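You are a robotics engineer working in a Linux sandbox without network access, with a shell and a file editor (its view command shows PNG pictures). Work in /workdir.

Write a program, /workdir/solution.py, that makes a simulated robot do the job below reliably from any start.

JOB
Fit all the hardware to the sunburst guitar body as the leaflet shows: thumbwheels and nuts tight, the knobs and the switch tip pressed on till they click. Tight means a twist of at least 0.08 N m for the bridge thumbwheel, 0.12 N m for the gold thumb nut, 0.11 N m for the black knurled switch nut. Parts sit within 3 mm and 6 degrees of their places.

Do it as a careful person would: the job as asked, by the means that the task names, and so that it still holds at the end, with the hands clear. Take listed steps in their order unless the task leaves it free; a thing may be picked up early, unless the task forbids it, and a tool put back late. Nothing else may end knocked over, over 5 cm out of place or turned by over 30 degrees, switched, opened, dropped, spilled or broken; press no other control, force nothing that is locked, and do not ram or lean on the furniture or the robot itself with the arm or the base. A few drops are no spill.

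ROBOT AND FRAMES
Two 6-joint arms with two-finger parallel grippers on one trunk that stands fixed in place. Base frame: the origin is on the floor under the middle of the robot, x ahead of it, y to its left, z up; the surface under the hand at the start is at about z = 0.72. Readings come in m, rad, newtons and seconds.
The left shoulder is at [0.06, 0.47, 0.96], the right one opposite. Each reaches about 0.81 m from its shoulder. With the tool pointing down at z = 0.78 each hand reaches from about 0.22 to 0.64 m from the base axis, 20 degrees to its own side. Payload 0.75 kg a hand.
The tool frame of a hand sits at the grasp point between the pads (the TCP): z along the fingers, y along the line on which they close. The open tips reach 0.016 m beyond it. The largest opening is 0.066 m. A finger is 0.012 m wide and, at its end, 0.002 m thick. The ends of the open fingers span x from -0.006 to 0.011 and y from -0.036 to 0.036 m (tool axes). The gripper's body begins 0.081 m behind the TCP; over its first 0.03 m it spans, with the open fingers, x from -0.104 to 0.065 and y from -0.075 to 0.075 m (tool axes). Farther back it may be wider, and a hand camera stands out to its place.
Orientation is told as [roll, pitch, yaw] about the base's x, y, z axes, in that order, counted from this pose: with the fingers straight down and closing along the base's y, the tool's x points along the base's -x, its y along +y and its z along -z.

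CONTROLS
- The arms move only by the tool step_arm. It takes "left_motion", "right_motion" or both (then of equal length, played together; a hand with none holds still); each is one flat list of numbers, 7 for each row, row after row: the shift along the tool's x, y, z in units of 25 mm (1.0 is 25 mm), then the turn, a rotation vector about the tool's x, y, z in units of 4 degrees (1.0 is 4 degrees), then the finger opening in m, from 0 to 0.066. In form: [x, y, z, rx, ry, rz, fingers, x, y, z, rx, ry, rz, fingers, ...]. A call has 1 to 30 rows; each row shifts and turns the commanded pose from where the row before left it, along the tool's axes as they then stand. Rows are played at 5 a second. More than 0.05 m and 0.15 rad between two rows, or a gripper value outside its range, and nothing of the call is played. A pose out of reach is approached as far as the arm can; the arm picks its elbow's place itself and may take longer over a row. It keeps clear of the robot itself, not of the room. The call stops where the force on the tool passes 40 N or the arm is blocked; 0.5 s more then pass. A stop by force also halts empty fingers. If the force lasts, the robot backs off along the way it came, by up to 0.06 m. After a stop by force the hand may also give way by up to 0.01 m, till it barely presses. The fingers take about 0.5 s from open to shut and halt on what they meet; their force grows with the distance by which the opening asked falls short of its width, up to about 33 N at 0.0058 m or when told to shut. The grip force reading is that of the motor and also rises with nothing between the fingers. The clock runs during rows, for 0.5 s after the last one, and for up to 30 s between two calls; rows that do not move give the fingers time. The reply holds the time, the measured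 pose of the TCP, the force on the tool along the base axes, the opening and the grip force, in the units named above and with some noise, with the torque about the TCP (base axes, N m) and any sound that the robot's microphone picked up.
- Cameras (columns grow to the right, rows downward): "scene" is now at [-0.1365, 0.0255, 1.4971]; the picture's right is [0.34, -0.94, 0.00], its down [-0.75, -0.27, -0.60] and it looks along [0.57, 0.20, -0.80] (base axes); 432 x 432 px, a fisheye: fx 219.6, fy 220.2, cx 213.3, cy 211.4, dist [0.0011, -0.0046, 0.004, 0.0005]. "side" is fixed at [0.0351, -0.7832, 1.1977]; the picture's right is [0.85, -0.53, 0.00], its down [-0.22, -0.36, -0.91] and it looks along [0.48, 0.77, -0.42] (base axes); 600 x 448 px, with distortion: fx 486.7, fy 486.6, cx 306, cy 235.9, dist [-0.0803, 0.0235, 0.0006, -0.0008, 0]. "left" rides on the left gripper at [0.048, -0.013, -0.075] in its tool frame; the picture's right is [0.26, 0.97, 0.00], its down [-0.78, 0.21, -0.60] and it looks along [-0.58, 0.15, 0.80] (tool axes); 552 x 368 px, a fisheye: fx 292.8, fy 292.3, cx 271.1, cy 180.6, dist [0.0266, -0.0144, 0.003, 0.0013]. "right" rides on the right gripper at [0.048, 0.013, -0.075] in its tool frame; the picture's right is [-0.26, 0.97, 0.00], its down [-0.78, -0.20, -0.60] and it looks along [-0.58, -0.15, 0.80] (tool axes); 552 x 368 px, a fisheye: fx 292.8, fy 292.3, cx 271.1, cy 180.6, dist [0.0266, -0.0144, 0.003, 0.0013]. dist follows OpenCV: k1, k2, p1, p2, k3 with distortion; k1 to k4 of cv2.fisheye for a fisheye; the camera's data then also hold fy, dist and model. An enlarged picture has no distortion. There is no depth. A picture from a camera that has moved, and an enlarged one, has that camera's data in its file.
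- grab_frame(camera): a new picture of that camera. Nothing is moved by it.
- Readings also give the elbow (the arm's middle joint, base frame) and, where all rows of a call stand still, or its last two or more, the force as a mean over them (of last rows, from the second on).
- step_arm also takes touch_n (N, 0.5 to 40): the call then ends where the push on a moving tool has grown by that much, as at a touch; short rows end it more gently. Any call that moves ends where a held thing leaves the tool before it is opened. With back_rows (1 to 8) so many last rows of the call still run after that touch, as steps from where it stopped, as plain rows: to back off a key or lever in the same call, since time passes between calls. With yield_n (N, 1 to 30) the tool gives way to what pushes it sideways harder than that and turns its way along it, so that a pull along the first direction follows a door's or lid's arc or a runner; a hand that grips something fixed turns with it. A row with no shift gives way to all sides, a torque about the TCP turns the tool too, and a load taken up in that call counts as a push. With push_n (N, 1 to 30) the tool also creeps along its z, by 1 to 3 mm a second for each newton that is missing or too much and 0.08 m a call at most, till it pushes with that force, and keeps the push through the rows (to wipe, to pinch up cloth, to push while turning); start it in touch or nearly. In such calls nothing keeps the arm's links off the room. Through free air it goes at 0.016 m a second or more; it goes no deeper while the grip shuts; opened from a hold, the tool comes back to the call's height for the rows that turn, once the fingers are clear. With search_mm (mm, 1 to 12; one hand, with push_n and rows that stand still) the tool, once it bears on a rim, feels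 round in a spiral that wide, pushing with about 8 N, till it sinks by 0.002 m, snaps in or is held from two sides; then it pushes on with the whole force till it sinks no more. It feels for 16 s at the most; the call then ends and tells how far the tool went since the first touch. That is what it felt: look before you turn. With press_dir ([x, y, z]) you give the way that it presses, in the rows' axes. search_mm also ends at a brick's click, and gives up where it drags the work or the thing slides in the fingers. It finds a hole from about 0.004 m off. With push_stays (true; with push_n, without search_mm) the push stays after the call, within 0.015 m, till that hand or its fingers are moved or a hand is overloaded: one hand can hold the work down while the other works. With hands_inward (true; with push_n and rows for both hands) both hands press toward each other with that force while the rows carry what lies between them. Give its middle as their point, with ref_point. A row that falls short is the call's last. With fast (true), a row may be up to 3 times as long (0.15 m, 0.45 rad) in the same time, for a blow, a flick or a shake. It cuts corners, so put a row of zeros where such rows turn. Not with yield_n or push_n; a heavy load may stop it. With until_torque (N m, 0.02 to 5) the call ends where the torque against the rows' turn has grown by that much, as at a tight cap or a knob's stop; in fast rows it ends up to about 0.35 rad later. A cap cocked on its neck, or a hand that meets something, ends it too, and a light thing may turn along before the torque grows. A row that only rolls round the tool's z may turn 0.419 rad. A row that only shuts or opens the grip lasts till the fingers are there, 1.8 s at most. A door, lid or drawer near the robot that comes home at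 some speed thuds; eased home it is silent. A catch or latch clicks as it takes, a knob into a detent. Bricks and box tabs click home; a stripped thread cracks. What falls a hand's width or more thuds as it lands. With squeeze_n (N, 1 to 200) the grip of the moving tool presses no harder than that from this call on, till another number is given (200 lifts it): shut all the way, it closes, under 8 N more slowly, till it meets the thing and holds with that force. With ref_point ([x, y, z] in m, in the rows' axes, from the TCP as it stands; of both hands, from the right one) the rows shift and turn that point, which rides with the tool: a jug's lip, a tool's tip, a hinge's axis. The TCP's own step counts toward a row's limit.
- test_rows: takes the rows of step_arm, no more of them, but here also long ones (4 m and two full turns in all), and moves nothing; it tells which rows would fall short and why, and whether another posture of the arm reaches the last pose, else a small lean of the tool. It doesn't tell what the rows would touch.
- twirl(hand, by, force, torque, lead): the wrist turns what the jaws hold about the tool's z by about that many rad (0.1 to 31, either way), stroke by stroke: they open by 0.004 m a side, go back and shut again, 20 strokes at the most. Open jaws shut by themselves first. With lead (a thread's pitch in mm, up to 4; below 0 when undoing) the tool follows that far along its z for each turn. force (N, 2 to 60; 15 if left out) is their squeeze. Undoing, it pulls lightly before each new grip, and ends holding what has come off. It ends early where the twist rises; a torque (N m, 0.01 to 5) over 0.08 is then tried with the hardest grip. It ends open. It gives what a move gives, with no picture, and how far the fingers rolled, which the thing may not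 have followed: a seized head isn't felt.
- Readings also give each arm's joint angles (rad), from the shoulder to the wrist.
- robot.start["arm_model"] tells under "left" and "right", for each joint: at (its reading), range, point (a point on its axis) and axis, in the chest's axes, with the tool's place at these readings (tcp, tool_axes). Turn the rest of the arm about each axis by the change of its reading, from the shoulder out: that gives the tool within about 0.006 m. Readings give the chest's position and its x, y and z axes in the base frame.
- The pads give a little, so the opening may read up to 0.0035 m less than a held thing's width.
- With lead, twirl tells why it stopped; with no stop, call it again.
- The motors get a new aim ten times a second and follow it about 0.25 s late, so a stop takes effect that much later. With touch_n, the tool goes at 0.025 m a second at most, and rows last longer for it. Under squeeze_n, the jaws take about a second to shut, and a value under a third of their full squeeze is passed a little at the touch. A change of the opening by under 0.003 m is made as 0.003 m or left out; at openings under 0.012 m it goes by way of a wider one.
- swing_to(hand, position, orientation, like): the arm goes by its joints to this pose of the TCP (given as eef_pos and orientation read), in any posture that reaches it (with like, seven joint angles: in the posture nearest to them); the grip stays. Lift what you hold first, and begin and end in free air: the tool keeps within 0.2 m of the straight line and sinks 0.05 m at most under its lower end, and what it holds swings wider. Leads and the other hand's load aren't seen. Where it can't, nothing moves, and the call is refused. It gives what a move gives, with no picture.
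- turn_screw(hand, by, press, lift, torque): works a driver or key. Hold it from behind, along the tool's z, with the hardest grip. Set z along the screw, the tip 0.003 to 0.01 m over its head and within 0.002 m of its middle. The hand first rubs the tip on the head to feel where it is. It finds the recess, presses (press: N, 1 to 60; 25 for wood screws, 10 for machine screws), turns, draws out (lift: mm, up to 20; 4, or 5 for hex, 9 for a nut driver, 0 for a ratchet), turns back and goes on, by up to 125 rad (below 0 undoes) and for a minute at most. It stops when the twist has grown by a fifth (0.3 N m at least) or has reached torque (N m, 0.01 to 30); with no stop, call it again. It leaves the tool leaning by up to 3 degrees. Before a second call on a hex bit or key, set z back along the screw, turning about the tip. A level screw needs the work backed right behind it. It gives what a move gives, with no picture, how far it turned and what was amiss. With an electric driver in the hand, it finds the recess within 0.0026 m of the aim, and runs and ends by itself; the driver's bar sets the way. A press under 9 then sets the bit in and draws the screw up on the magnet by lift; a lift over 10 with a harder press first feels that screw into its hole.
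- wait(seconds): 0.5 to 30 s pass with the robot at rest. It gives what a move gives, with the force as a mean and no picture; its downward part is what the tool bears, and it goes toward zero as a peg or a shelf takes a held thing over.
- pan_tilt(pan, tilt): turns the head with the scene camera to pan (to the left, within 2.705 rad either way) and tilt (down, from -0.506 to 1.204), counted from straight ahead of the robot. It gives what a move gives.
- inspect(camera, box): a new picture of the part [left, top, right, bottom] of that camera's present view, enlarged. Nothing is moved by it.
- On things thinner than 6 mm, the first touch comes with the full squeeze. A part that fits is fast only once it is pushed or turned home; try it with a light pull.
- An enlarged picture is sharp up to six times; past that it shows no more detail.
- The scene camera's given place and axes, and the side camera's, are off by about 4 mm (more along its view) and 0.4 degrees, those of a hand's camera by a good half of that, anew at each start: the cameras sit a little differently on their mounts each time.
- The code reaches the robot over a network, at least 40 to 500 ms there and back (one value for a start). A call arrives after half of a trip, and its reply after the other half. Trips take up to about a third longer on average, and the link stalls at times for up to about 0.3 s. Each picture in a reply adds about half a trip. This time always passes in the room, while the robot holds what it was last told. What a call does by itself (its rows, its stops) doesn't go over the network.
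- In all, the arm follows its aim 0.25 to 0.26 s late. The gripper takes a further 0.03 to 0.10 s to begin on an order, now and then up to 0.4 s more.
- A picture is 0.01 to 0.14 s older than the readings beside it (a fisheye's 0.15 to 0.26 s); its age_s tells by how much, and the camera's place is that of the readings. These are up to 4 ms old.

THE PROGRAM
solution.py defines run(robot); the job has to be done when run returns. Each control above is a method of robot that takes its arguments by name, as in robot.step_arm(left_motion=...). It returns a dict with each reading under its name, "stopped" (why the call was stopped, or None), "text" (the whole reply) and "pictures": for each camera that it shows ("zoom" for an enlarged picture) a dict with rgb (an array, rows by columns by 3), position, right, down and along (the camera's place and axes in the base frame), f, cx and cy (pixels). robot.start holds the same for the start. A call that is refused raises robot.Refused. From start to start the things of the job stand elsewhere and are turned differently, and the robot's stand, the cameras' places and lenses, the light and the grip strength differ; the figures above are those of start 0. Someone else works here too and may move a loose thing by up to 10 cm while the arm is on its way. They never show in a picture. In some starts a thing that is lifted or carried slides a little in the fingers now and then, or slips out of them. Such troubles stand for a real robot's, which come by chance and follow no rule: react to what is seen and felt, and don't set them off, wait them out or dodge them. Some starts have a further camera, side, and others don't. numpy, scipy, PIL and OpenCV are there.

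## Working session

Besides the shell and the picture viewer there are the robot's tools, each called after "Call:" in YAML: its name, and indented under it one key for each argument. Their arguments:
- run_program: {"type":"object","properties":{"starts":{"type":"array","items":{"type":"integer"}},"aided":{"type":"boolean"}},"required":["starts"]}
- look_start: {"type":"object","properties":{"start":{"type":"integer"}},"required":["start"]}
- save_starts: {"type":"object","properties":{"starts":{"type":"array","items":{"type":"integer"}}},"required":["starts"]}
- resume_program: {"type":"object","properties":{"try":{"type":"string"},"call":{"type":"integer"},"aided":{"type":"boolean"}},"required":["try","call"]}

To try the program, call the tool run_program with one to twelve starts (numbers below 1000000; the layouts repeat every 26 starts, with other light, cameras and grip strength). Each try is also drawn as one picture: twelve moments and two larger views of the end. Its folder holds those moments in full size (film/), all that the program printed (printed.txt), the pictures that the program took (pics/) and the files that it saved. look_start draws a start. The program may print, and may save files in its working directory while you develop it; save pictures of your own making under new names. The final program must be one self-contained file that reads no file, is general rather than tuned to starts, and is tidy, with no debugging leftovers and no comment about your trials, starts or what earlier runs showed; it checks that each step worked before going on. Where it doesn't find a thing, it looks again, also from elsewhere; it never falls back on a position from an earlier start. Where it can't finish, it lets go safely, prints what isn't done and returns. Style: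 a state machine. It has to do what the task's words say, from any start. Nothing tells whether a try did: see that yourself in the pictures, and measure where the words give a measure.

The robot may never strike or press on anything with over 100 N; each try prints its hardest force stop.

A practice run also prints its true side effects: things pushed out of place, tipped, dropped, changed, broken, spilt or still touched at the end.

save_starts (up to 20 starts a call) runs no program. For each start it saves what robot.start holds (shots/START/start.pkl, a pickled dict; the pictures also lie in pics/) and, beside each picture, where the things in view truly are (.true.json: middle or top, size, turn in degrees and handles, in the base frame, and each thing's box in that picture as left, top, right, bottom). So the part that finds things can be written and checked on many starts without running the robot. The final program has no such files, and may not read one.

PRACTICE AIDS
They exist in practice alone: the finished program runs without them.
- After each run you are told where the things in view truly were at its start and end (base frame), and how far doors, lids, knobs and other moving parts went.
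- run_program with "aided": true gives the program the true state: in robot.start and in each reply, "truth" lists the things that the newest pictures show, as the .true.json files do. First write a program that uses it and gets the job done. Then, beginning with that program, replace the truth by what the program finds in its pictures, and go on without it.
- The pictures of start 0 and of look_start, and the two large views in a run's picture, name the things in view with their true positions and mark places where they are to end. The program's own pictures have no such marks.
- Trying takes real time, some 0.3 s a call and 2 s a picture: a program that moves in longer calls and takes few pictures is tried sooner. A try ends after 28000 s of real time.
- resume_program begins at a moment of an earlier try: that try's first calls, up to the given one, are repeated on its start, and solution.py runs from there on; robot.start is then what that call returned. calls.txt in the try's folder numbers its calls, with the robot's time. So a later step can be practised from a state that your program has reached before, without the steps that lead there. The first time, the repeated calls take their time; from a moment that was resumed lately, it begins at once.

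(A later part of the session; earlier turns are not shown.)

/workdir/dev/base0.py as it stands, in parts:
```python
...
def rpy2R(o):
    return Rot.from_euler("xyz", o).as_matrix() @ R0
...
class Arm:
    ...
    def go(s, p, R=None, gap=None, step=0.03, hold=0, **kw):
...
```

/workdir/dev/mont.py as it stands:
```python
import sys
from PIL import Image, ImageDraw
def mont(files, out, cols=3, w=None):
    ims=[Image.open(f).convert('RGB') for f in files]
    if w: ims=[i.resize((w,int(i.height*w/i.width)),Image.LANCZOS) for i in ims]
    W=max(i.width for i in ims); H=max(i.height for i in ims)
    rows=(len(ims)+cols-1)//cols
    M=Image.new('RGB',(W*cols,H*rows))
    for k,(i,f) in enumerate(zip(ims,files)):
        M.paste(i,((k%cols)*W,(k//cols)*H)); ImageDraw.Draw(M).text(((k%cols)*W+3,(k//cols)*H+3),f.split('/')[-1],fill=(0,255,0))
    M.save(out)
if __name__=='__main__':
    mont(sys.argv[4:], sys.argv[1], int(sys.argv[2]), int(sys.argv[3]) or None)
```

View /tmp/m.png

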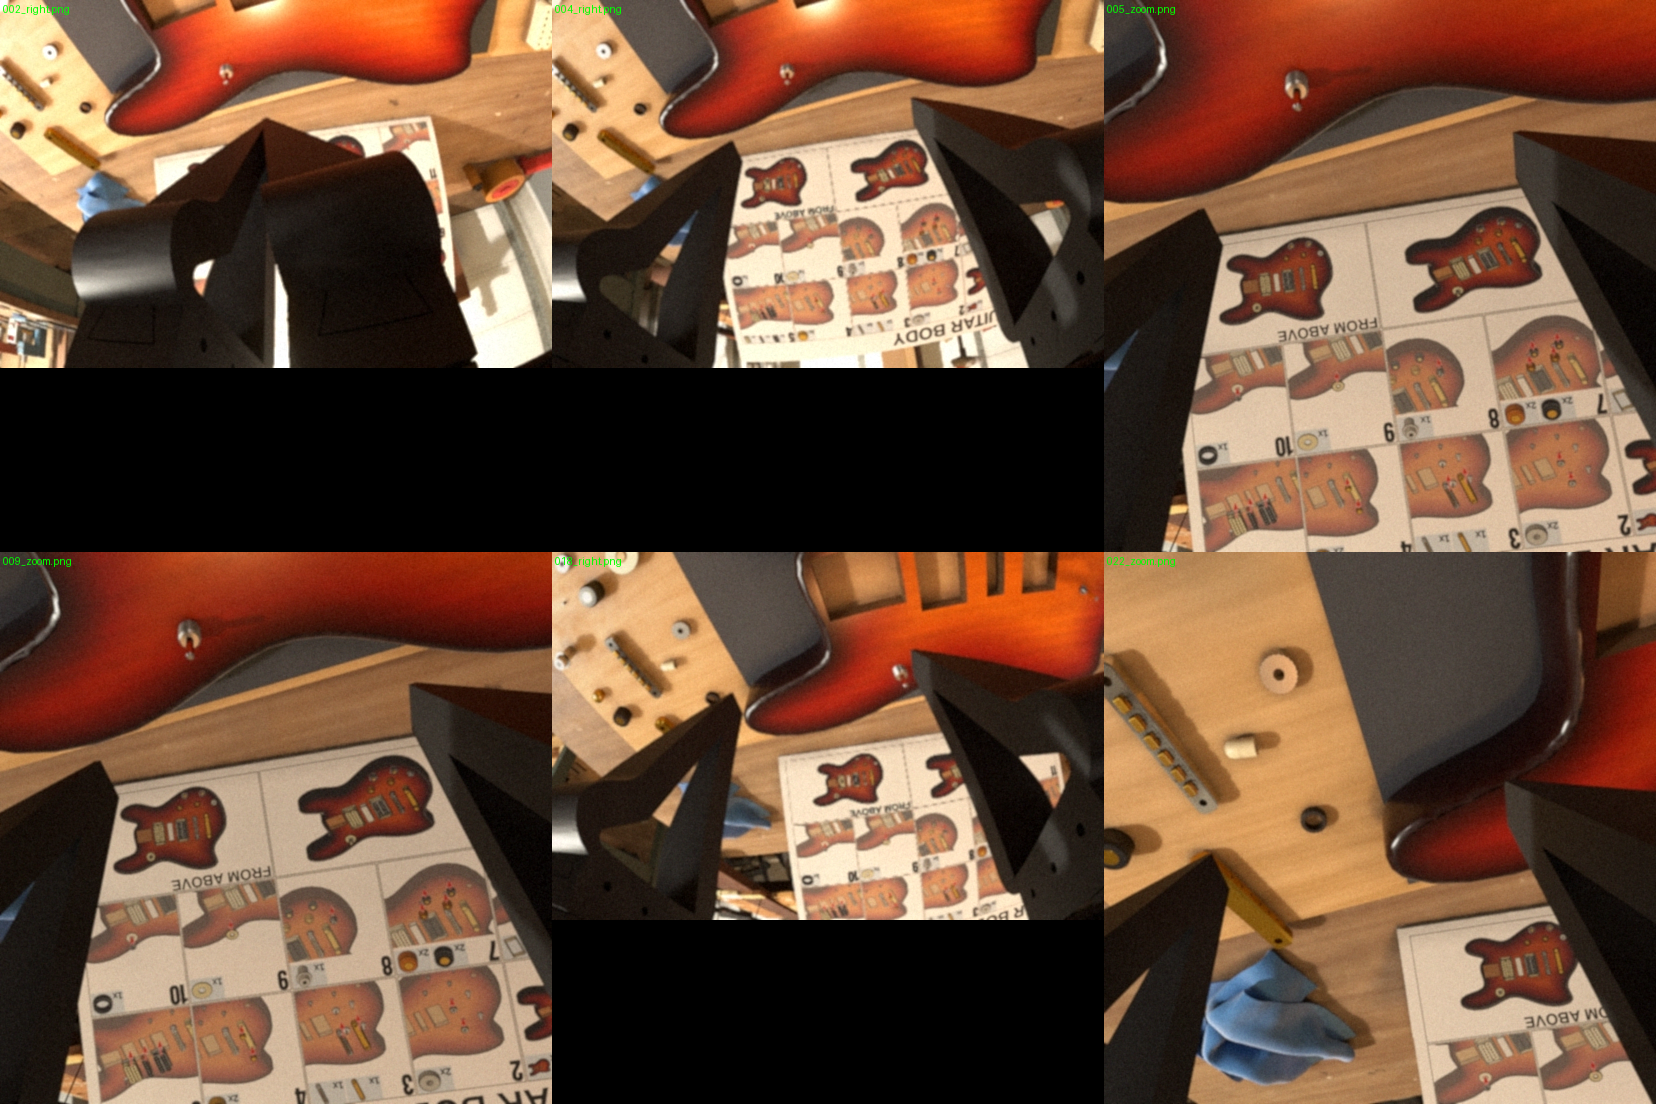

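```bash
cd /workdir; cat dev/base0.py > solution.py; cat >> solution.py <<'EOF'
def run(robot):
    a = Arm(robot, "right")
    r = a.go([0.495, -0.035, 0.95], rpy2R([0, -0.31, 0]), gap=0.066)
    print(r["text"])
    robot.grab_frame(camera="right")
    for cx, cy in [(220,180),(335,170),(205,245),(260,240),(315,235),(375,222),(210,305),(270,305),(330,298),(390,288)]:
        robot.inspect(camera="right", box=[cx-46, cy-46, cx+46, cy+46])
    r = a.go([0.35, -0.25, 1.0], rpy2R([0, 0, 0]), gap=0.066)
    b = Arm(robot, "left")
    r = b.go([0.50, 0.06, 0.95], rpy2R([0, -0.31, 0]), gap=0.066)
    print(r["text"])
    robot.grab_frame(camera="left")
    robot.inspect(camera="left", box=[150,100,400,350])
    for p in ([0.48,0.12,0.90],[0.45,0.17,0.85],[0.38,0.2,0.85],[0.48,0.05,0.85]):
        r = b.go(p, rpy2R([0, 0.2, 0]), gap=0.066)
        r = robot.grab_frame(camera="left")
        print(r["text"], r.get("truth"))
        robot.inspect(camera="left", box=[150,0,400,250])
EOF
```

```text
(no output)
```

Call:
run_program:
  starts: [0]
  aided: true

```text
start 0: the program ran to its end; ended at 20 s after 28 calls; force stops 0; side effects: none; picture: runs/005_start0/film.png
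truly, at the start (base frame, m): cream twin-coil pickup middle [0.59, 0.335, 0.742], turned -90.0 degrees; pickup ring middle [0.583, 0.433, 0.733], turned 25.0 degrees; black twin-coil pickup middle [0.47, 0.321, 0.742], turned -117.0 degrees; pickup ring middle [0.475, 0.418, 0.733], turned -90.0 degrees; narrow copper coil middle [0.335, 0.315, 0.742], turned -53.0 degrees; white coil cover middle [0.357, 0.393, 0.736], turned 47.0 degrees; six-saddle bridge middle [0.489, -0.319, 0.736], turned -84.0 degrees; gold tailpiece middle [0.614, -0.333, 0.735], turned -78.0 degrees; cream switch washer middle [0.385, -0.255, 0.738], turned -90.0 degrees; barrel jack middle [0.433, -0.388, 0.743], turned 87.0 degrees; bridge thumbwheel middle [0.352, -0.321, 0.732], turned 8.0 degrees; gold thumb nut middle [0.289, -0.257, 0.726], turned 31.0 degrees; bridge thumbwheel middle [0.476, -0.245, 0.732], turned -173.0 degrees; gold thumb nut middle [0.499, -0.397, 0.735], turned -109.0 degrees; amber speed knob middle [0.334, -0.271, 0.736], turned 22.0 degrees; amber speed knob middle [0.29, -0.365, 0.732], turned 153.0 degrees
truly, at the end (base frame, m): cream twin-coil pickup middle [0.59, 0.335, 0.742], turned -90.0 degrees; pickup ring middle [0.583, 0.433, 0.733], turned 25.0 degrees; black twin-coil pickup middle [0.47, 0.321, 0.742], turned -117.0 degrees; pickup ring middle [0.475, 0.418, 0.733], turned -90.0 degrees; narrow copper coil middle [0.335, 0.315, 0.742], turned -53.0 degrees; white coil cover middle [0.357, 0.393, 0.736], turned 47.0 degrees; six-saddle bridge middle [0.489, -0.319, 0.736], turned -84.0 degrees; gold tailpiece middle [0.614, -0.333, 0.735], turned -78.0 degrees; cream switch washer middle [0.385, -0.255, 0.738], turned -90.0 degrees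; barrel jack middle [0.433, -0.388, 0.743], turned 87.0 degrees; bridge thumbwheel middle [0.352, -0.321, 0.732], turned 8.0 degrees; gold thumb nut middle [0.289, -0.257, 0.726], turned 31.0 degrees; bridge thumbwheel middle [0.476, -0.245, 0.732], turned -173.0 degrees; gold thumb nut middle [0.499, -0.397, 0.735], turned -109.0 degrees; amber speed knob middle [0.334, -0.271, 0.736], turned 22.0 degrees; amber speed knob middle [0.29, -0.365, 0.732], turned 153.0 degrees
]}]
left go [0.48 0.05 0.85] err [-12.7  20.4   0. ] [-0.11 -0.06  0.08] F [-4.4, 5.2, 0.7] stop None [] 2.09
taken [{'name': 'cream twin-coil pickup', 'centre': [0.59, 0.335, 0.742], 'size': [0.038, 0.07, 0.027], 'yaw': -90.0, 'tilt': 0, 'foot_top_z': [0.729, 0.756]}, {'name': 'pickup ring', 'centre': [0.583, 0.433, 0.733], 'size': [0.047, 0.089, 0.009], 'yaw': 25.0, 'tilt': 0, 'foot_top_z': [0.729, 0.738]}, {'name': 'black twin-coil pickup', 'centre': [0.47, 0.321, 0.742], 'size': [0.038, 0.07, 0.027], 'yaw': -117.0, 'tilt': 0, 'foot_top_z': [0.729, 0.756]}, {'name': 'pickup ring', 'centre': [0.475, 0.418, 0.733], 'size': [0.047, 0.089, 0.009], 'yaw': -90.0, 'tilt': 0, 'foot_top_z': [0.729, 0.738]}, {'name': 'narrow copper coil', 'centre': [0.335, 0.315, 0.742], 'size': [0.016, 0.066, 0.027], 'yaw': -53.0, 'tilt': 0, 'foot_top_z': [0.729, 0.756]}, {'name': 'white coil cover', 'centre': [0.357, 0.393, 0.736], 'size': [0.021, 0.071, 0.014], 'yaw': 47.0, 'tilt': 0, 'foot_top_z': [0.729, 0.743]}, {'name': 'six-saddle bridge', 'centre': [0.489, -0.319, 0.736], 'size': [0.014, 0.09, 0.014], 'yaw': -84.0, 'tilt': 0, 'foot_top_z': [0.729, 0.743]}, {'name': 'gold tailpiece', 'centre': [0.614, -0.333, 0.735], 'size': [0.019, 0.104, 0.012], 'yaw': -78.0, 'tilt': 0, 'foot_top_z': [0.729, 0.741]}, {'name': 'cream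 switch washer', 'centre': [0.385, -0.255, 0.738], 'size': [0.034, 0.034, 0.002], 'yaw': -90.0, 'tilt': 0, 'foot_top_z': [0.737, 0.739]}, {'name': 'barrel jack', 'centre': [0.433, -0.388, 0.743], 'size': [0.022, 0.022, 0.028], 'yaw': 87.0, 'tilt': 0, 'foot_top_z': [0.729, 0.757]}, {'name': 'bridge thumbwheel', 'centre': [0.352, -0.321, 0.732], 'size': [0.019, 0.019, 0.006], 'yaw': 8.0, 'tilt': 0, 'foot_top_z': [0.729, 0.735]}, {'name': 'gold thumb nut', 'centre': [0.289, -0.257, 0.726], 'size': [0.016, 0.016, 0.012], 'yaw': 31.0, 'tilt': 0, 'foot_top_z': [0.72, 0.732]}, {'name': 'bridge thumbwheel', 'centre': [0.476, -0.245, 0.732], 'size': [0.019, 0.019, 0.006], 'yaw': -173.0, 'tilt': 0, 'foot_top_z': [0.729, 0.735]}, {'name': 'gold thumb nut', 'centre': [0.499, -0.397, 0.735], 'size': [0.016, 0.016, 0.012], 'yaw': -109.0, 'tilt': 0, 'foot_top_z': [0.729, 0.741]}, {'name': 'amber speed knob', 'centre': [0.334, -0.271, 0.736], 'size': [0.024, 0.024, 0.015], 'yaw': 22.0, 'tilt': 0, 'foot_top_z': [0.729, 0.744]}, {'name': 'amber speed knob', 'centre': [0.29, -0.365, 0.732], 'size': [0.024, 0.024, 0.015], 'yaw': 153.0, 'tilt': 30, 'foot_top_z': [0.718, 0.747]}]
```

```bash
cd /workdir; grep -v "^taken" runs/005_start0/printed.txt | grep -E "go|reach|allow" | cut -c1-250; ls runs/005_start0/pics/*.png | xargs -n1 basename | tr '\n' ' '; python3 - <<'EOF'
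import glob
from PIL import Image
import sys
sys.path.insert(0,'dev')
fs=sorted(glob.glob('runs/005_start0/pics/*zoom.png'))
out=[]
for f in fs[:10]:
    g='/tmp/'+f.split('/')[-1]; Image.open(f).rotate(180).save(g); out.append(g)
from mont import mont
mont(out[:6],'/tmp/m.png',3); mont(out[6:],'/tmp/m2.png',2)
EOF
```

```text
right go [ 0.495 -0.035  0.95 ] err [1.  2.3 0.4] [ 0.22  0.17 -0.05] F [0.8, 0.4, 1.5] stop None [] 2.56
right joints allow a turn about the tool's z of: [2.269, -3.84]
right go [ 0.35 -0.25  1.  ] err [ 2.3  3.1 -3.7] [-0.11 -0.23 -0.  ] F [4.7, 3.9, 0.0] stop None [] 2.41
left go [0.5  0.06 0.95] err [-3.6 -1.2 -0.4] [-0.11  0.69  0.08] F [-8.3, 8.3, -2.1] stop None [] 2.47
left joints allow a turn about the tool's z of: [3.84, -2.094]
left go [0.48 0.12 0.9 ] err [ 0.8 -0.1  0.8] [ 0.   -0.17  0.4 ] F [-10.9, 8.5, -1.9] stop None [] 1.58
left go [0.45 0.17 0.85] err [ -0.5  -2.8 -10.2] [0.17 1.03 0.25] F [9.0, -6.6, -2.0] stop None [] 1.30
left go [0.38 0.2  0.85] err [ 1.3 -1.3 -6.4] [ 0.11  0.52 -0.14] F [6.1, -4.3, -1.6] stop None [] 1.33
left go [0.48 0.05 0.85] err [-12.7  20.4   0. ] [-0.11 -0.06  0.08] F [-4.4, 5.2, 0.7] stop None [] 2.09
000_left.png 000_right.png 000_scene.png 000_side.png 002_right.png 003_zoom.png 004_zoom.png 005_zoom.png 006_zoom.png 007_zoom.png 008_zoom.png 009_zoom.png 010_zoom.png 012_zoom.png 013_zoom.png 017_left.png 018_zoom.png 020_left.png 021_zoom.png 023_left.png 024_zoom.png 027_left.png 028_zoom.png 030_left.png 031_zoom.png 
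```

View /tmp/m.png

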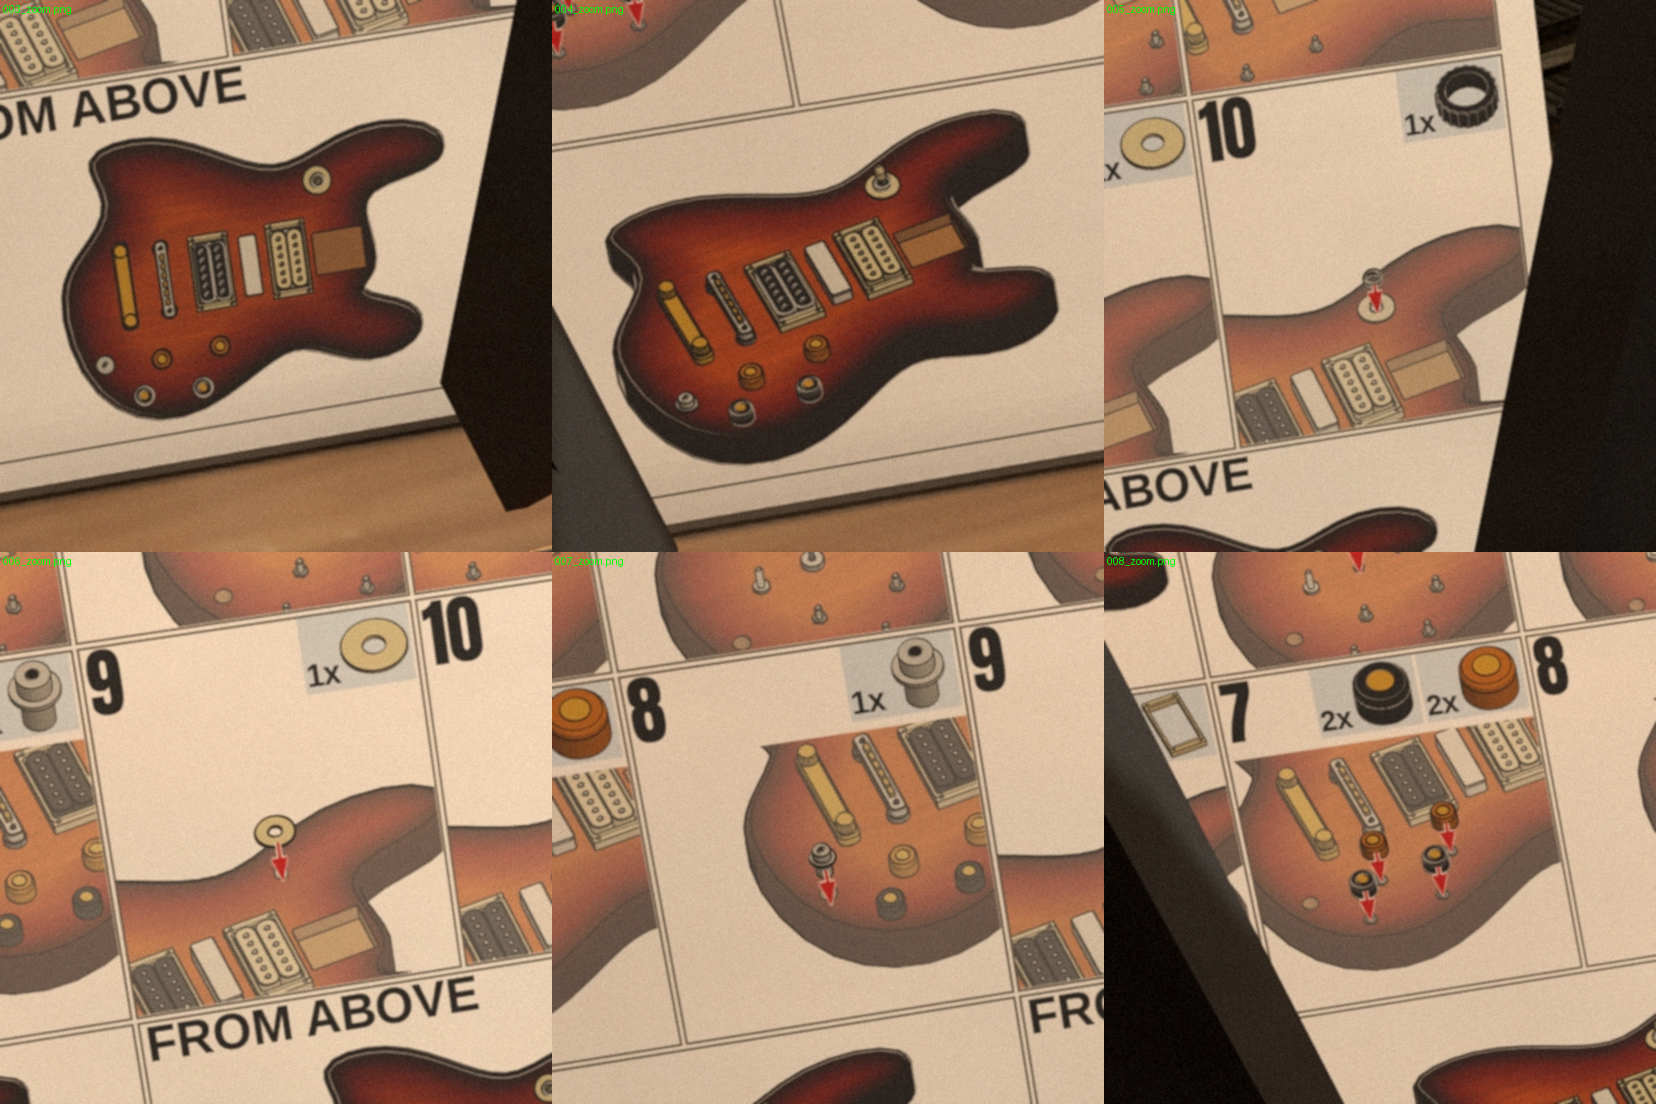

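View /tmp/m2.png

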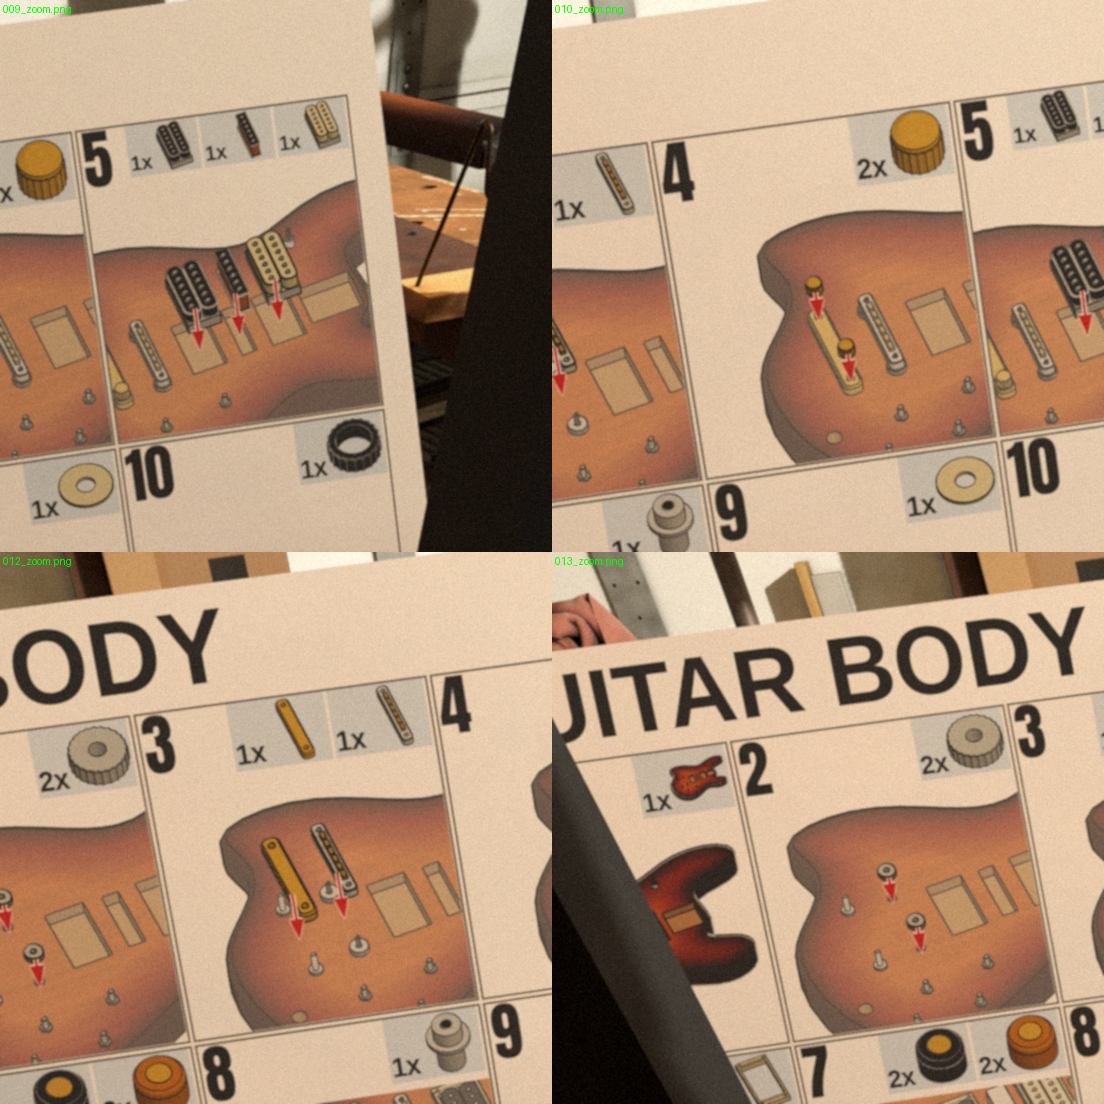

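```bash
cd /workdir; python3 dev/mont.py /tmp/m.png 3 0 runs/005_start0/pics/0{18,21,24,28,31,23}_*.png
```

```text
(no output)
```

View /tmp/m.png

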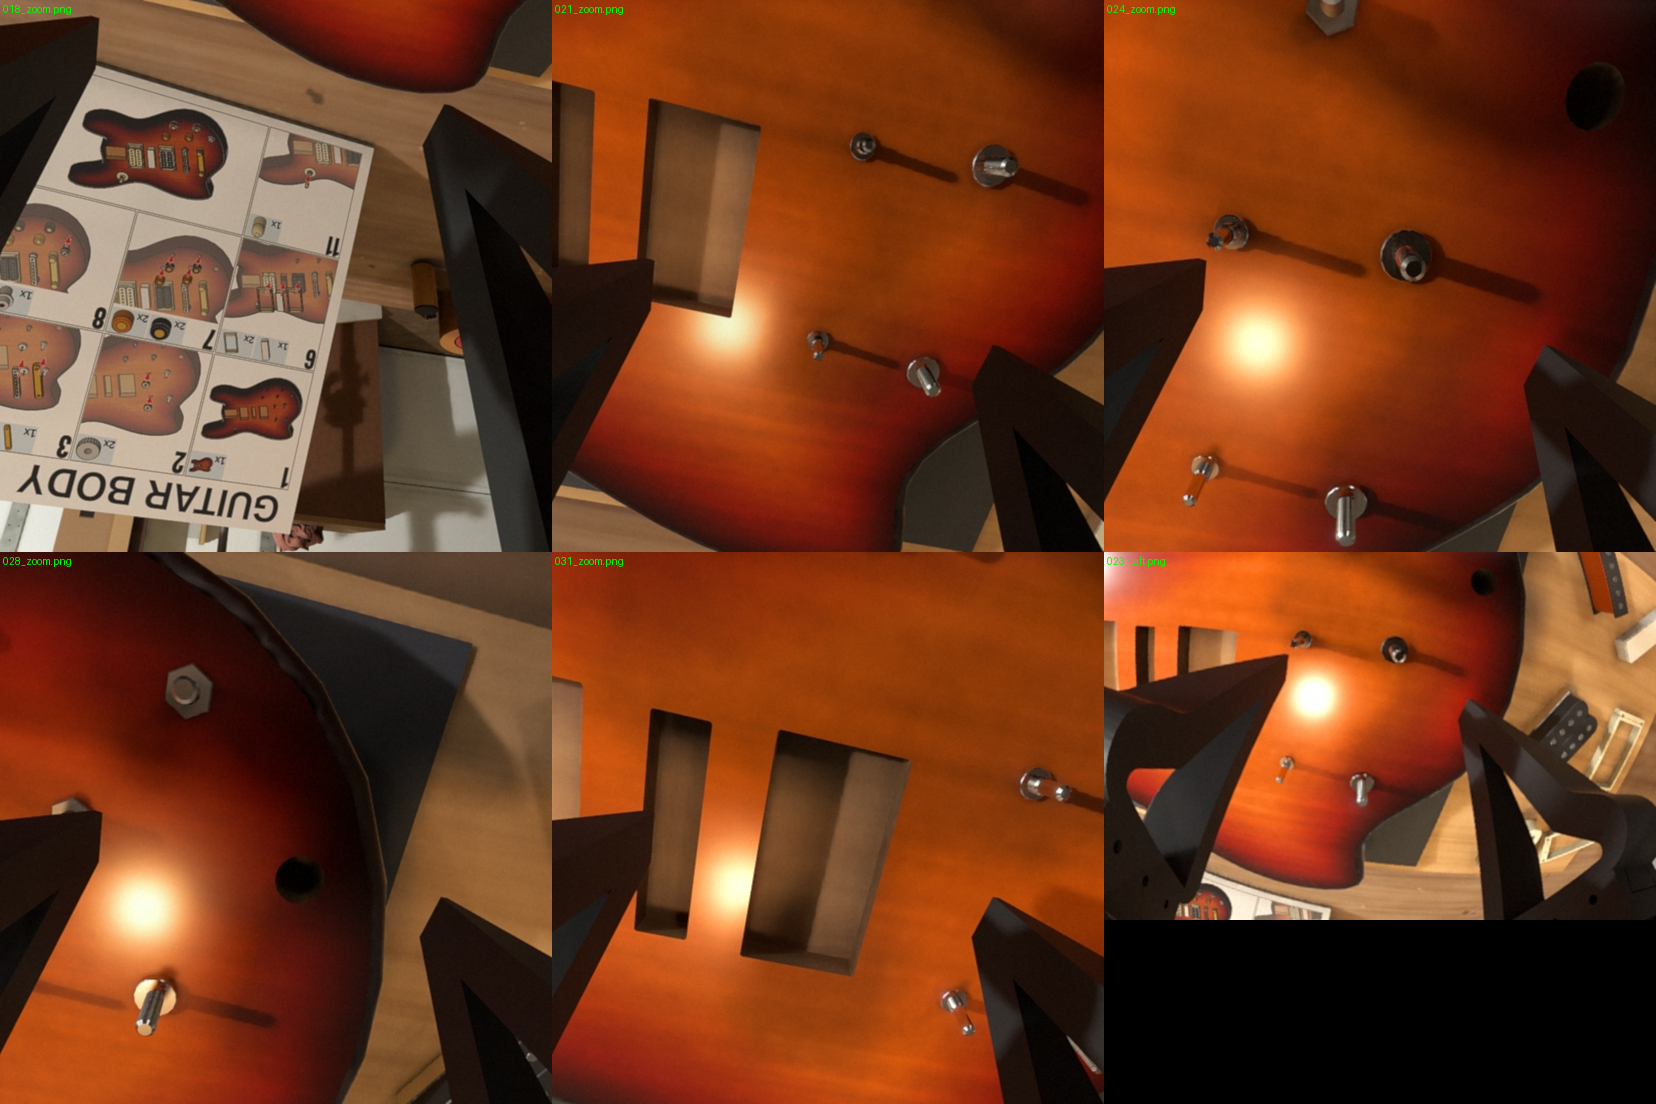

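Call:
save_starts:
  starts: [8,9,10,11,12,13]

```text
shots/8: start.pkl, pics/000_scene.true.json, pics/000_right.true.json, pics/000_left.true.json, pics/000_side.true.json
shots/9: start.pkl, pics/000_scene.true.json, pics/000_right.true.json, pics/000_left.true.json, pics/000_side.true.json
shots/10: start.pkl, pics/000_scene.true.json, pics/000_right.true.json, pics/000_left.true.json, pics/000_side.true.json
shots/11: start.pkl, pics/000_scene.true.json, pics/000_right.true.json, pics/000_left.true.json, pics/000_side.true.json
shots/12: start.pkl, pics/000_scene.true.json, pics/000_right.true.json, pics/000_left.true.json, pics/000_side.true.json
shots/13: start.pkl, pics/000_scene.true.json, pics/000_right.true.json, pics/000_left.true.json, pics/000_side.true.json
```

```bash
cd /workdir; python3 - <<'EOF'
import json,glob
for s in range(14):
    T={}
    for f in glob.glob(f'shots/{s}/pics/*.true.json'):
        for t in json.load(open(f))['things']:
            T[(t['name'],tuple(t['centre']))]=t
    print('== start',s,len(T))
    print('; '.join(f"{t['name'].split()[0][:5]}-{t['name'].split()[-1][:6]} {t['centre'][0]:.2f},{t['centre'][1]:.2f},{t['centre'][2]:.3f} y{t['yaw']:.0f}"+(f" TILT{t['tilt']}" if t['tilt'] else '') for k,t in sorted(T.items())))
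EOF
python3 dev/mont.py /tmp/m.png 3 0 shots/{2,3,4,5,6,7,8,9,10}/pics/000_side.png
```

```text
== start 0 16
amber-knob 0.29,-0.36,0.732 y153 TILT30; amber-knob 0.33,-0.27,0.736 y22; barre-jack 0.43,-0.39,0.743 y87; black-pickup 0.47,0.32,0.742 y-117; bridg-thumbw 0.35,-0.32,0.732 y8; bridg-thumbw 0.48,-0.24,0.732 y-173; cream-washer 0.39,-0.26,0.738 y-90; cream-pickup 0.59,0.34,0.742 y-90; gold-tailpi 0.61,-0.33,0.735 y-78; gold-nut 0.29,-0.26,0.726 y31; gold-nut 0.50,-0.40,0.735 y-109; narro-coil 0.34,0.32,0.742 y-53; picku-ring 0.47,0.42,0.733 y-90; picku-ring 0.58,0.43,0.733 y25; six-s-bridge 0.49,-0.32,0.736 y-84; white-cover 0.36,0.39,0.736 y47
== start 1 16
amber-knob 0.29,-0.27,0.733 y90 TILT31; amber-knob 0.48,-0.28,0.736 y-155; barre-jack 0.39,-0.35,0.743 y-90; black-pickup 0.47,0.39,0.742 y-90; bridg-thumbw 0.42,-0.22,0.732 y31; bridg-thumbw 0.55,-0.20,0.732 y104; cream-washer 0.39,-0.20,0.738 y-90; cream-pickup 0.33,0.36,0.742 y132; gold-tailpi 0.57,-0.32,0.735 y-90; gold-nut 0.41,-0.30,0.735 y-7; gold-nut 0.59,-0.37,0.735 y125; narro-coil 0.41,0.38,0.742 y-171; picku-ring 0.38,0.48,0.733 y179; picku-ring 0.59,0.47,0.733 y-90; six-s-bridge 0.62,-0.24,0.736 y26; white-cover 0.31,0.48,0.736 y-150
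== start 2 16
amber-knob 0.23,-0.40,0.727 y-11; amber-knob 0.34,-0.41,0.736 y-10; barre-jack 0.52,-0.53,0.743 y-131; black-pickup 0.27,0.25,0.742 y105; bridg-thumbw 0.30,-0.42,0.732 y76; bridg-thumbw 0.45,-0.35,0.732 y134; cream-washer 0.34,-0.35,0.738 y-90; cream-pickup 0.39,0.21,0.742 y-151; gold-tailpi 0.52,-0.47,0.735 y-90; gold-nut 0.47,-0.51,0.735 y-119; gold-nut 0.49,-0.42,0.735 y-46; narro-coil 0.33,0.26,0.742 y-2; picku-ring 0.42,0.32,0.733 y-90; picku-ring 0.54,0.32,0.733 y-90; six-s-bridge 0.52,-0.39,0.736 y-90; white-cover 0.54,0.23,0.736 y113
== start 3 16
amber-knob 0.39,-0.15,0.736 y-90; amber-knob 0.54,-0.17,0.736 y-133; barre-jack 0.47,-0.28,0.743 y-170; black-pickup 0.51,0.42,0.742 y50; bridg-thumbw 0.58,-0.22,0.732 y-160; bridg-thumbw 0.61,-0.15,0.732 y114; cream-washer 0.43,-0.15,0.738 y-90; cream-pickup 0.43,0.53,0.742 y88; gold-tailpi 0.63,-0.27,0.735 y-81; gold-nut 0.36,-0.30,0.735 y-137; gold-nut 0.46,-0.24,0.735 y-177; narro-coil 0.40,0.39,0.742 y82; picku-ring 0.53,0.52,0.733 y-90; picku-ring 0.61,0.51,0.733 y-177; six-s-bridge 0.62,-0.19,0.736 y-90; white-cover 0.36,0.49,0.736 y-19
== start 4 16
amber-knob 0.39,-0.35,0.732 y68 TILT33; amber-knob 0.46,-0.46,0.736 y-29; barre-jack 0.66,-0.52,0.743 y175; black-pickup 0.53,0.24,0.742 y4; bridg-thumbw 0.64,-0.43,0.732 y-29; bridg-thumbw 0.70,-0.36,0.732 y-122; cream-washer 0.48,-0.35,0.738 y-90; cream-pickup 0.69,0.21,0.742 y76; gold-tailpi 0.67,-0.47,0.735 y-90; gold-nut 0.45,-0.41,0.735 y13; gold-nut 0.58,-0.49,0.735 y-92; narro-coil 0.46,0.21,0.742 y92; picku-ring 0.57,0.32,0.733 y-90; picku-ring 0.69,0.32,0.733 y-90; six-s-bridge 0.62,-0.37,0.736 y-94; white-cover 0.45,0.33,0.736 y-113
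== start 5 16
amber-knob 0.28,-0.31,0.727 y-161; amber-knob 0.33,-0.30,0.736 y-139; barre-jack 0.44,-0.40,0.743 y-9; black-pickup 0.47,0.30,0.742 y-130; bridg-thumbw 0.28,-0.26,0.723 y-108; bridg-thumbw 0.48,-0.27,0.732 y-62; cream-washer 0.39,-0.26,0.738 y-90; cream-pickup 0.59,0.34,0.742 y-90; gold-tailpi 0.57,-0.36,0.735 y-90; gold-nut 0.50,-0.32,0.735 y26; gold-nut 0.57,-0.41,0.735 y83; narro-coil 0.30,0.37,0.742 y-42; picku-ring 0.40,0.44,0.733 y49; picku-ring 0.57,0.40,0.733 y92; six-s-bridge 0.57,-0.29,0.736 y-90; white-cover 0.34,0.29,0.736 y92
== start 6 16
amber-knob 0.40,-0.26,0.736 y-57; amber-knob 0.58,-0.20,0.736 y-174; barre-jack 0.55,-0.34,0.743 y-79; black-pickup 0.53,0.39,0.742 y-90; bridg-thumbw 0.47,-0.25,0.732 y171; bridg-thumbw 0.49,-0.29,0.732 y-177; cream-washer 0.43,-0.20,0.738 y-90; cream-pickup 0.62,0.38,0.742 y-69; gold-tailpi 0.64,-0.32,0.735 y-30; gold-nut 0.34,-0.22,0.726 y48; gold-nut 0.50,-0.36,0.735 y35; narro-coil 0.37,0.37,0.742 y-106; picku-ring 0.46,0.48,0.733 y-11; picku-ring 0.57,0.46,0.733 y79; six-s-bridge 0.62,-0.24,0.736 y-90; white-cover 0.39,0.45,0.736 y8
== start 7 16
amber-knob 0.28,-0.40,0.736 y-90; amber-knob 0.28,-0.30,0.736 y-90; barre-jack 0.53,-0.46,0.743 y-81; black-pickup 0.42,0.28,0.742 y-90; bridg-thumbw 0.24,-0.30,0.723 y127; bridg-thumbw 0.54,-0.35,0.732 y-10; cream-washer 0.34,-0.30,0.738 y-90; cream-pickup 0.54,0.28,0.742 y-90; gold-tailpi 0.52,-0.41,0.735 y-90; gold-nut 0.24,-0.39,0.726 y-74; gold-nut 0.48,-0.46,0.735 y166; narro-coil 0.34,0.28,0.742 y-120; picku-ring 0.42,0.39,0.733 y152; picku-ring 0.54,0.37,0.733 y-90; six-s-bridge 0.43,-0.41,0.736 y-12; white-cover 0.26,0.29,0.736 y-35
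== start 8 16
amber-knob 0.34,-0.30,0.732 y109 TILT30; amber-knob 0.43,-0.42,0.736 y51; barre-jack 0.61,-0.45,0.743 y-173; black-pickup 0.43,0.24,0.742 y-89; bridg-thumbw 0.33,-0.40,0.723 y138; bridg-thumbw 0.50,-0.40,0.732 y-113; cream-washer 0.43,-0.30,0.738 y-90; cream-pickup 0.64,0.28,0.742 y-90; gold-tailpi 0.66,-0.41,0.735 y-14; gold-nut 0.43,-0.47,0.735 y-128; gold-nut 0.55,-0.29,0.735 y-90; narro-coil 0.40,0.30,0.742 y119; picku-ring 0.50,0.37,0.733 y-19; picku-ring 0.64,0.37,0.733 y-90; six-s-bridge 0.62,-0.34,0.736 y-90; white-cover 0.51,0.26,0.736 y-39
== start 9 16
amber-knob 0.44,-0.38,0.736 y162; amber-knob 0.50,-0.37,0.736 y70; barre-jack 0.58,-0.45,0.743 y-70; black-pickup 0.52,0.26,0.742 y156; bridg-thumbw 0.64,-0.30,0.732 y24; bridg-thumbw 0.71,-0.30,0.732 y-97; cream-washer 0.48,-0.30,0.738 y-90; cream-pickup 0.68,0.26,0.742 y146; gold-tailpi 0.70,-0.40,0.735 y126; gold-nut 0.42,-0.32,0.735 y-9; gold-nut 0.67,-0.48,0.735 y-18; narro-coil 0.43,0.25,0.742 y95; picku-ring 0.53,0.39,0.733 y60; picku-ring 0.69,0.37,0.733 y-90; six-s-bridge 0.67,-0.34,0.736 y-90; white-cover 0.42,0.37,0.736 y-179
== start 10 16
amber-knob 0.23,-0.20,0.732 y-88 TILT90; amber-knob 0.28,-0.20,0.736 y-90; barre-jack 0.34,-0.37,0.743 y-168; black-pickup 0.40,0.36,0.742 y-81; bridg-thumbw 0.41,-0.25,0.732 y101; bridg-thumbw 0.45,-0.21,0.732 y-12; cream-washer 0.34,-0.20,0.738 y-90; cream-pickup 0.52,0.39,0.742 y-92; gold-tailpi 0.52,-0.32,0.735 y-90; gold-nut 0.24,-0.27,0.726 y-126; gold-nut 0.30,-0.33,0.735 y-28; narro-coil 0.32,0.41,0.742 y174; picku-ring 0.40,0.47,0.733 y166; picku-ring 0.54,0.47,0.733 y-90; six-s-bridge 0.48,-0.26,0.736 y-113; white-cover 0.27,0.38,0.736 y42
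== start 11 16
amber-knob 0.40,-0.32,0.736 y-15; amber-knob 0.40,-0.43,0.736 y59; barre-jack 0.55,-0.47,0.743 y-55; black-pickup 0.41,0.27,0.742 y-103; bridg-thumbw 0.45,-0.41,0.732 y107; bridg-thumbw 0.47,-0.34,0.732 y-42; cream-washer 0.48,-0.30,0.738 y-90; cream-pickup 0.68,0.27,0.742 y-65; gold-tailpi 0.67,-0.41,0.735 y-90; gold-nut 0.60,-0.45,0.735 y152; gold-nut 0.70,-0.30,0.735 y34; narro-coil 0.49,0.28,0.742 y-150; picku-ring 0.57,0.37,0.733 y-90; picku-ring 0.69,0.37,0.733 y-90; six-s-bridge 0.61,-0.33,0.736 y0; white-cover 0.46,0.37,0.736 y-90
== start 12 16
amber-knob 0.33,-0.42,0.727 y14; amber-knob 0.39,-0.30,0.736 y-90; barre-jack 0.54,-0.49,0.729 y-163 TILT77; black-pickup 0.48,0.26,0.742 y166; bridg-thumbw 0.34,-0.33,0.723 y38; bridg-thumbw 0.40,-0.35,0.732 y-16; cream-washer 0.43,-0.30,0.738 y-90; cream-pickup 0.61,0.29,0.742 y-149; gold-tailpi 0.66,-0.38,0.735 y115; gold-nut 0.46,-0.42,0.735 y99; gold-nut 0.62,-0.45,0.735 y-64; narro-coil 0.37,0.28,0.742 y14; picku-ring 0.47,0.36,0.733 y64; picku-ring 0.64,0.37,0.733 y-90; six-s-bridge 0.66,-0.32,0.736 y74; white-cover 0.38,0.37,0.736 y8
== start 13 16
amber-knob 0.34,-0.40,0.736 y-90; amber-knob 0.53,-0.37,0.736 y87; barre-jack 0.42,-0.49,0.729 y167 TILT77; black-pickup 0.45,0.30,0.742 y75; bridg-thumbw 0.29,-0.39,0.723 y-81; bridg-thumbw 0.37,-0.34,0.732 y161; cream-washer 0.39,-0.30,0.738 y-90; cream-pickup 0.56,0.25,0.742 y-126; gold-tailpi 0.57,-0.41,0.735 y-90; gold-nut 0.47,-0.45,0.735 y-42; gold-nut 0.60,-0.36,0.735 y103; narro-coil 0.32,0.28,0.742 y69; picku-ring 0.47,0.37,0.733 y-90; picku-ring 0.59,0.37,0.733 y-90; six-s-bridge 0.59,-0.33,0.736 y-88; white-cover 0.34,0.39,0.736 y43
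```

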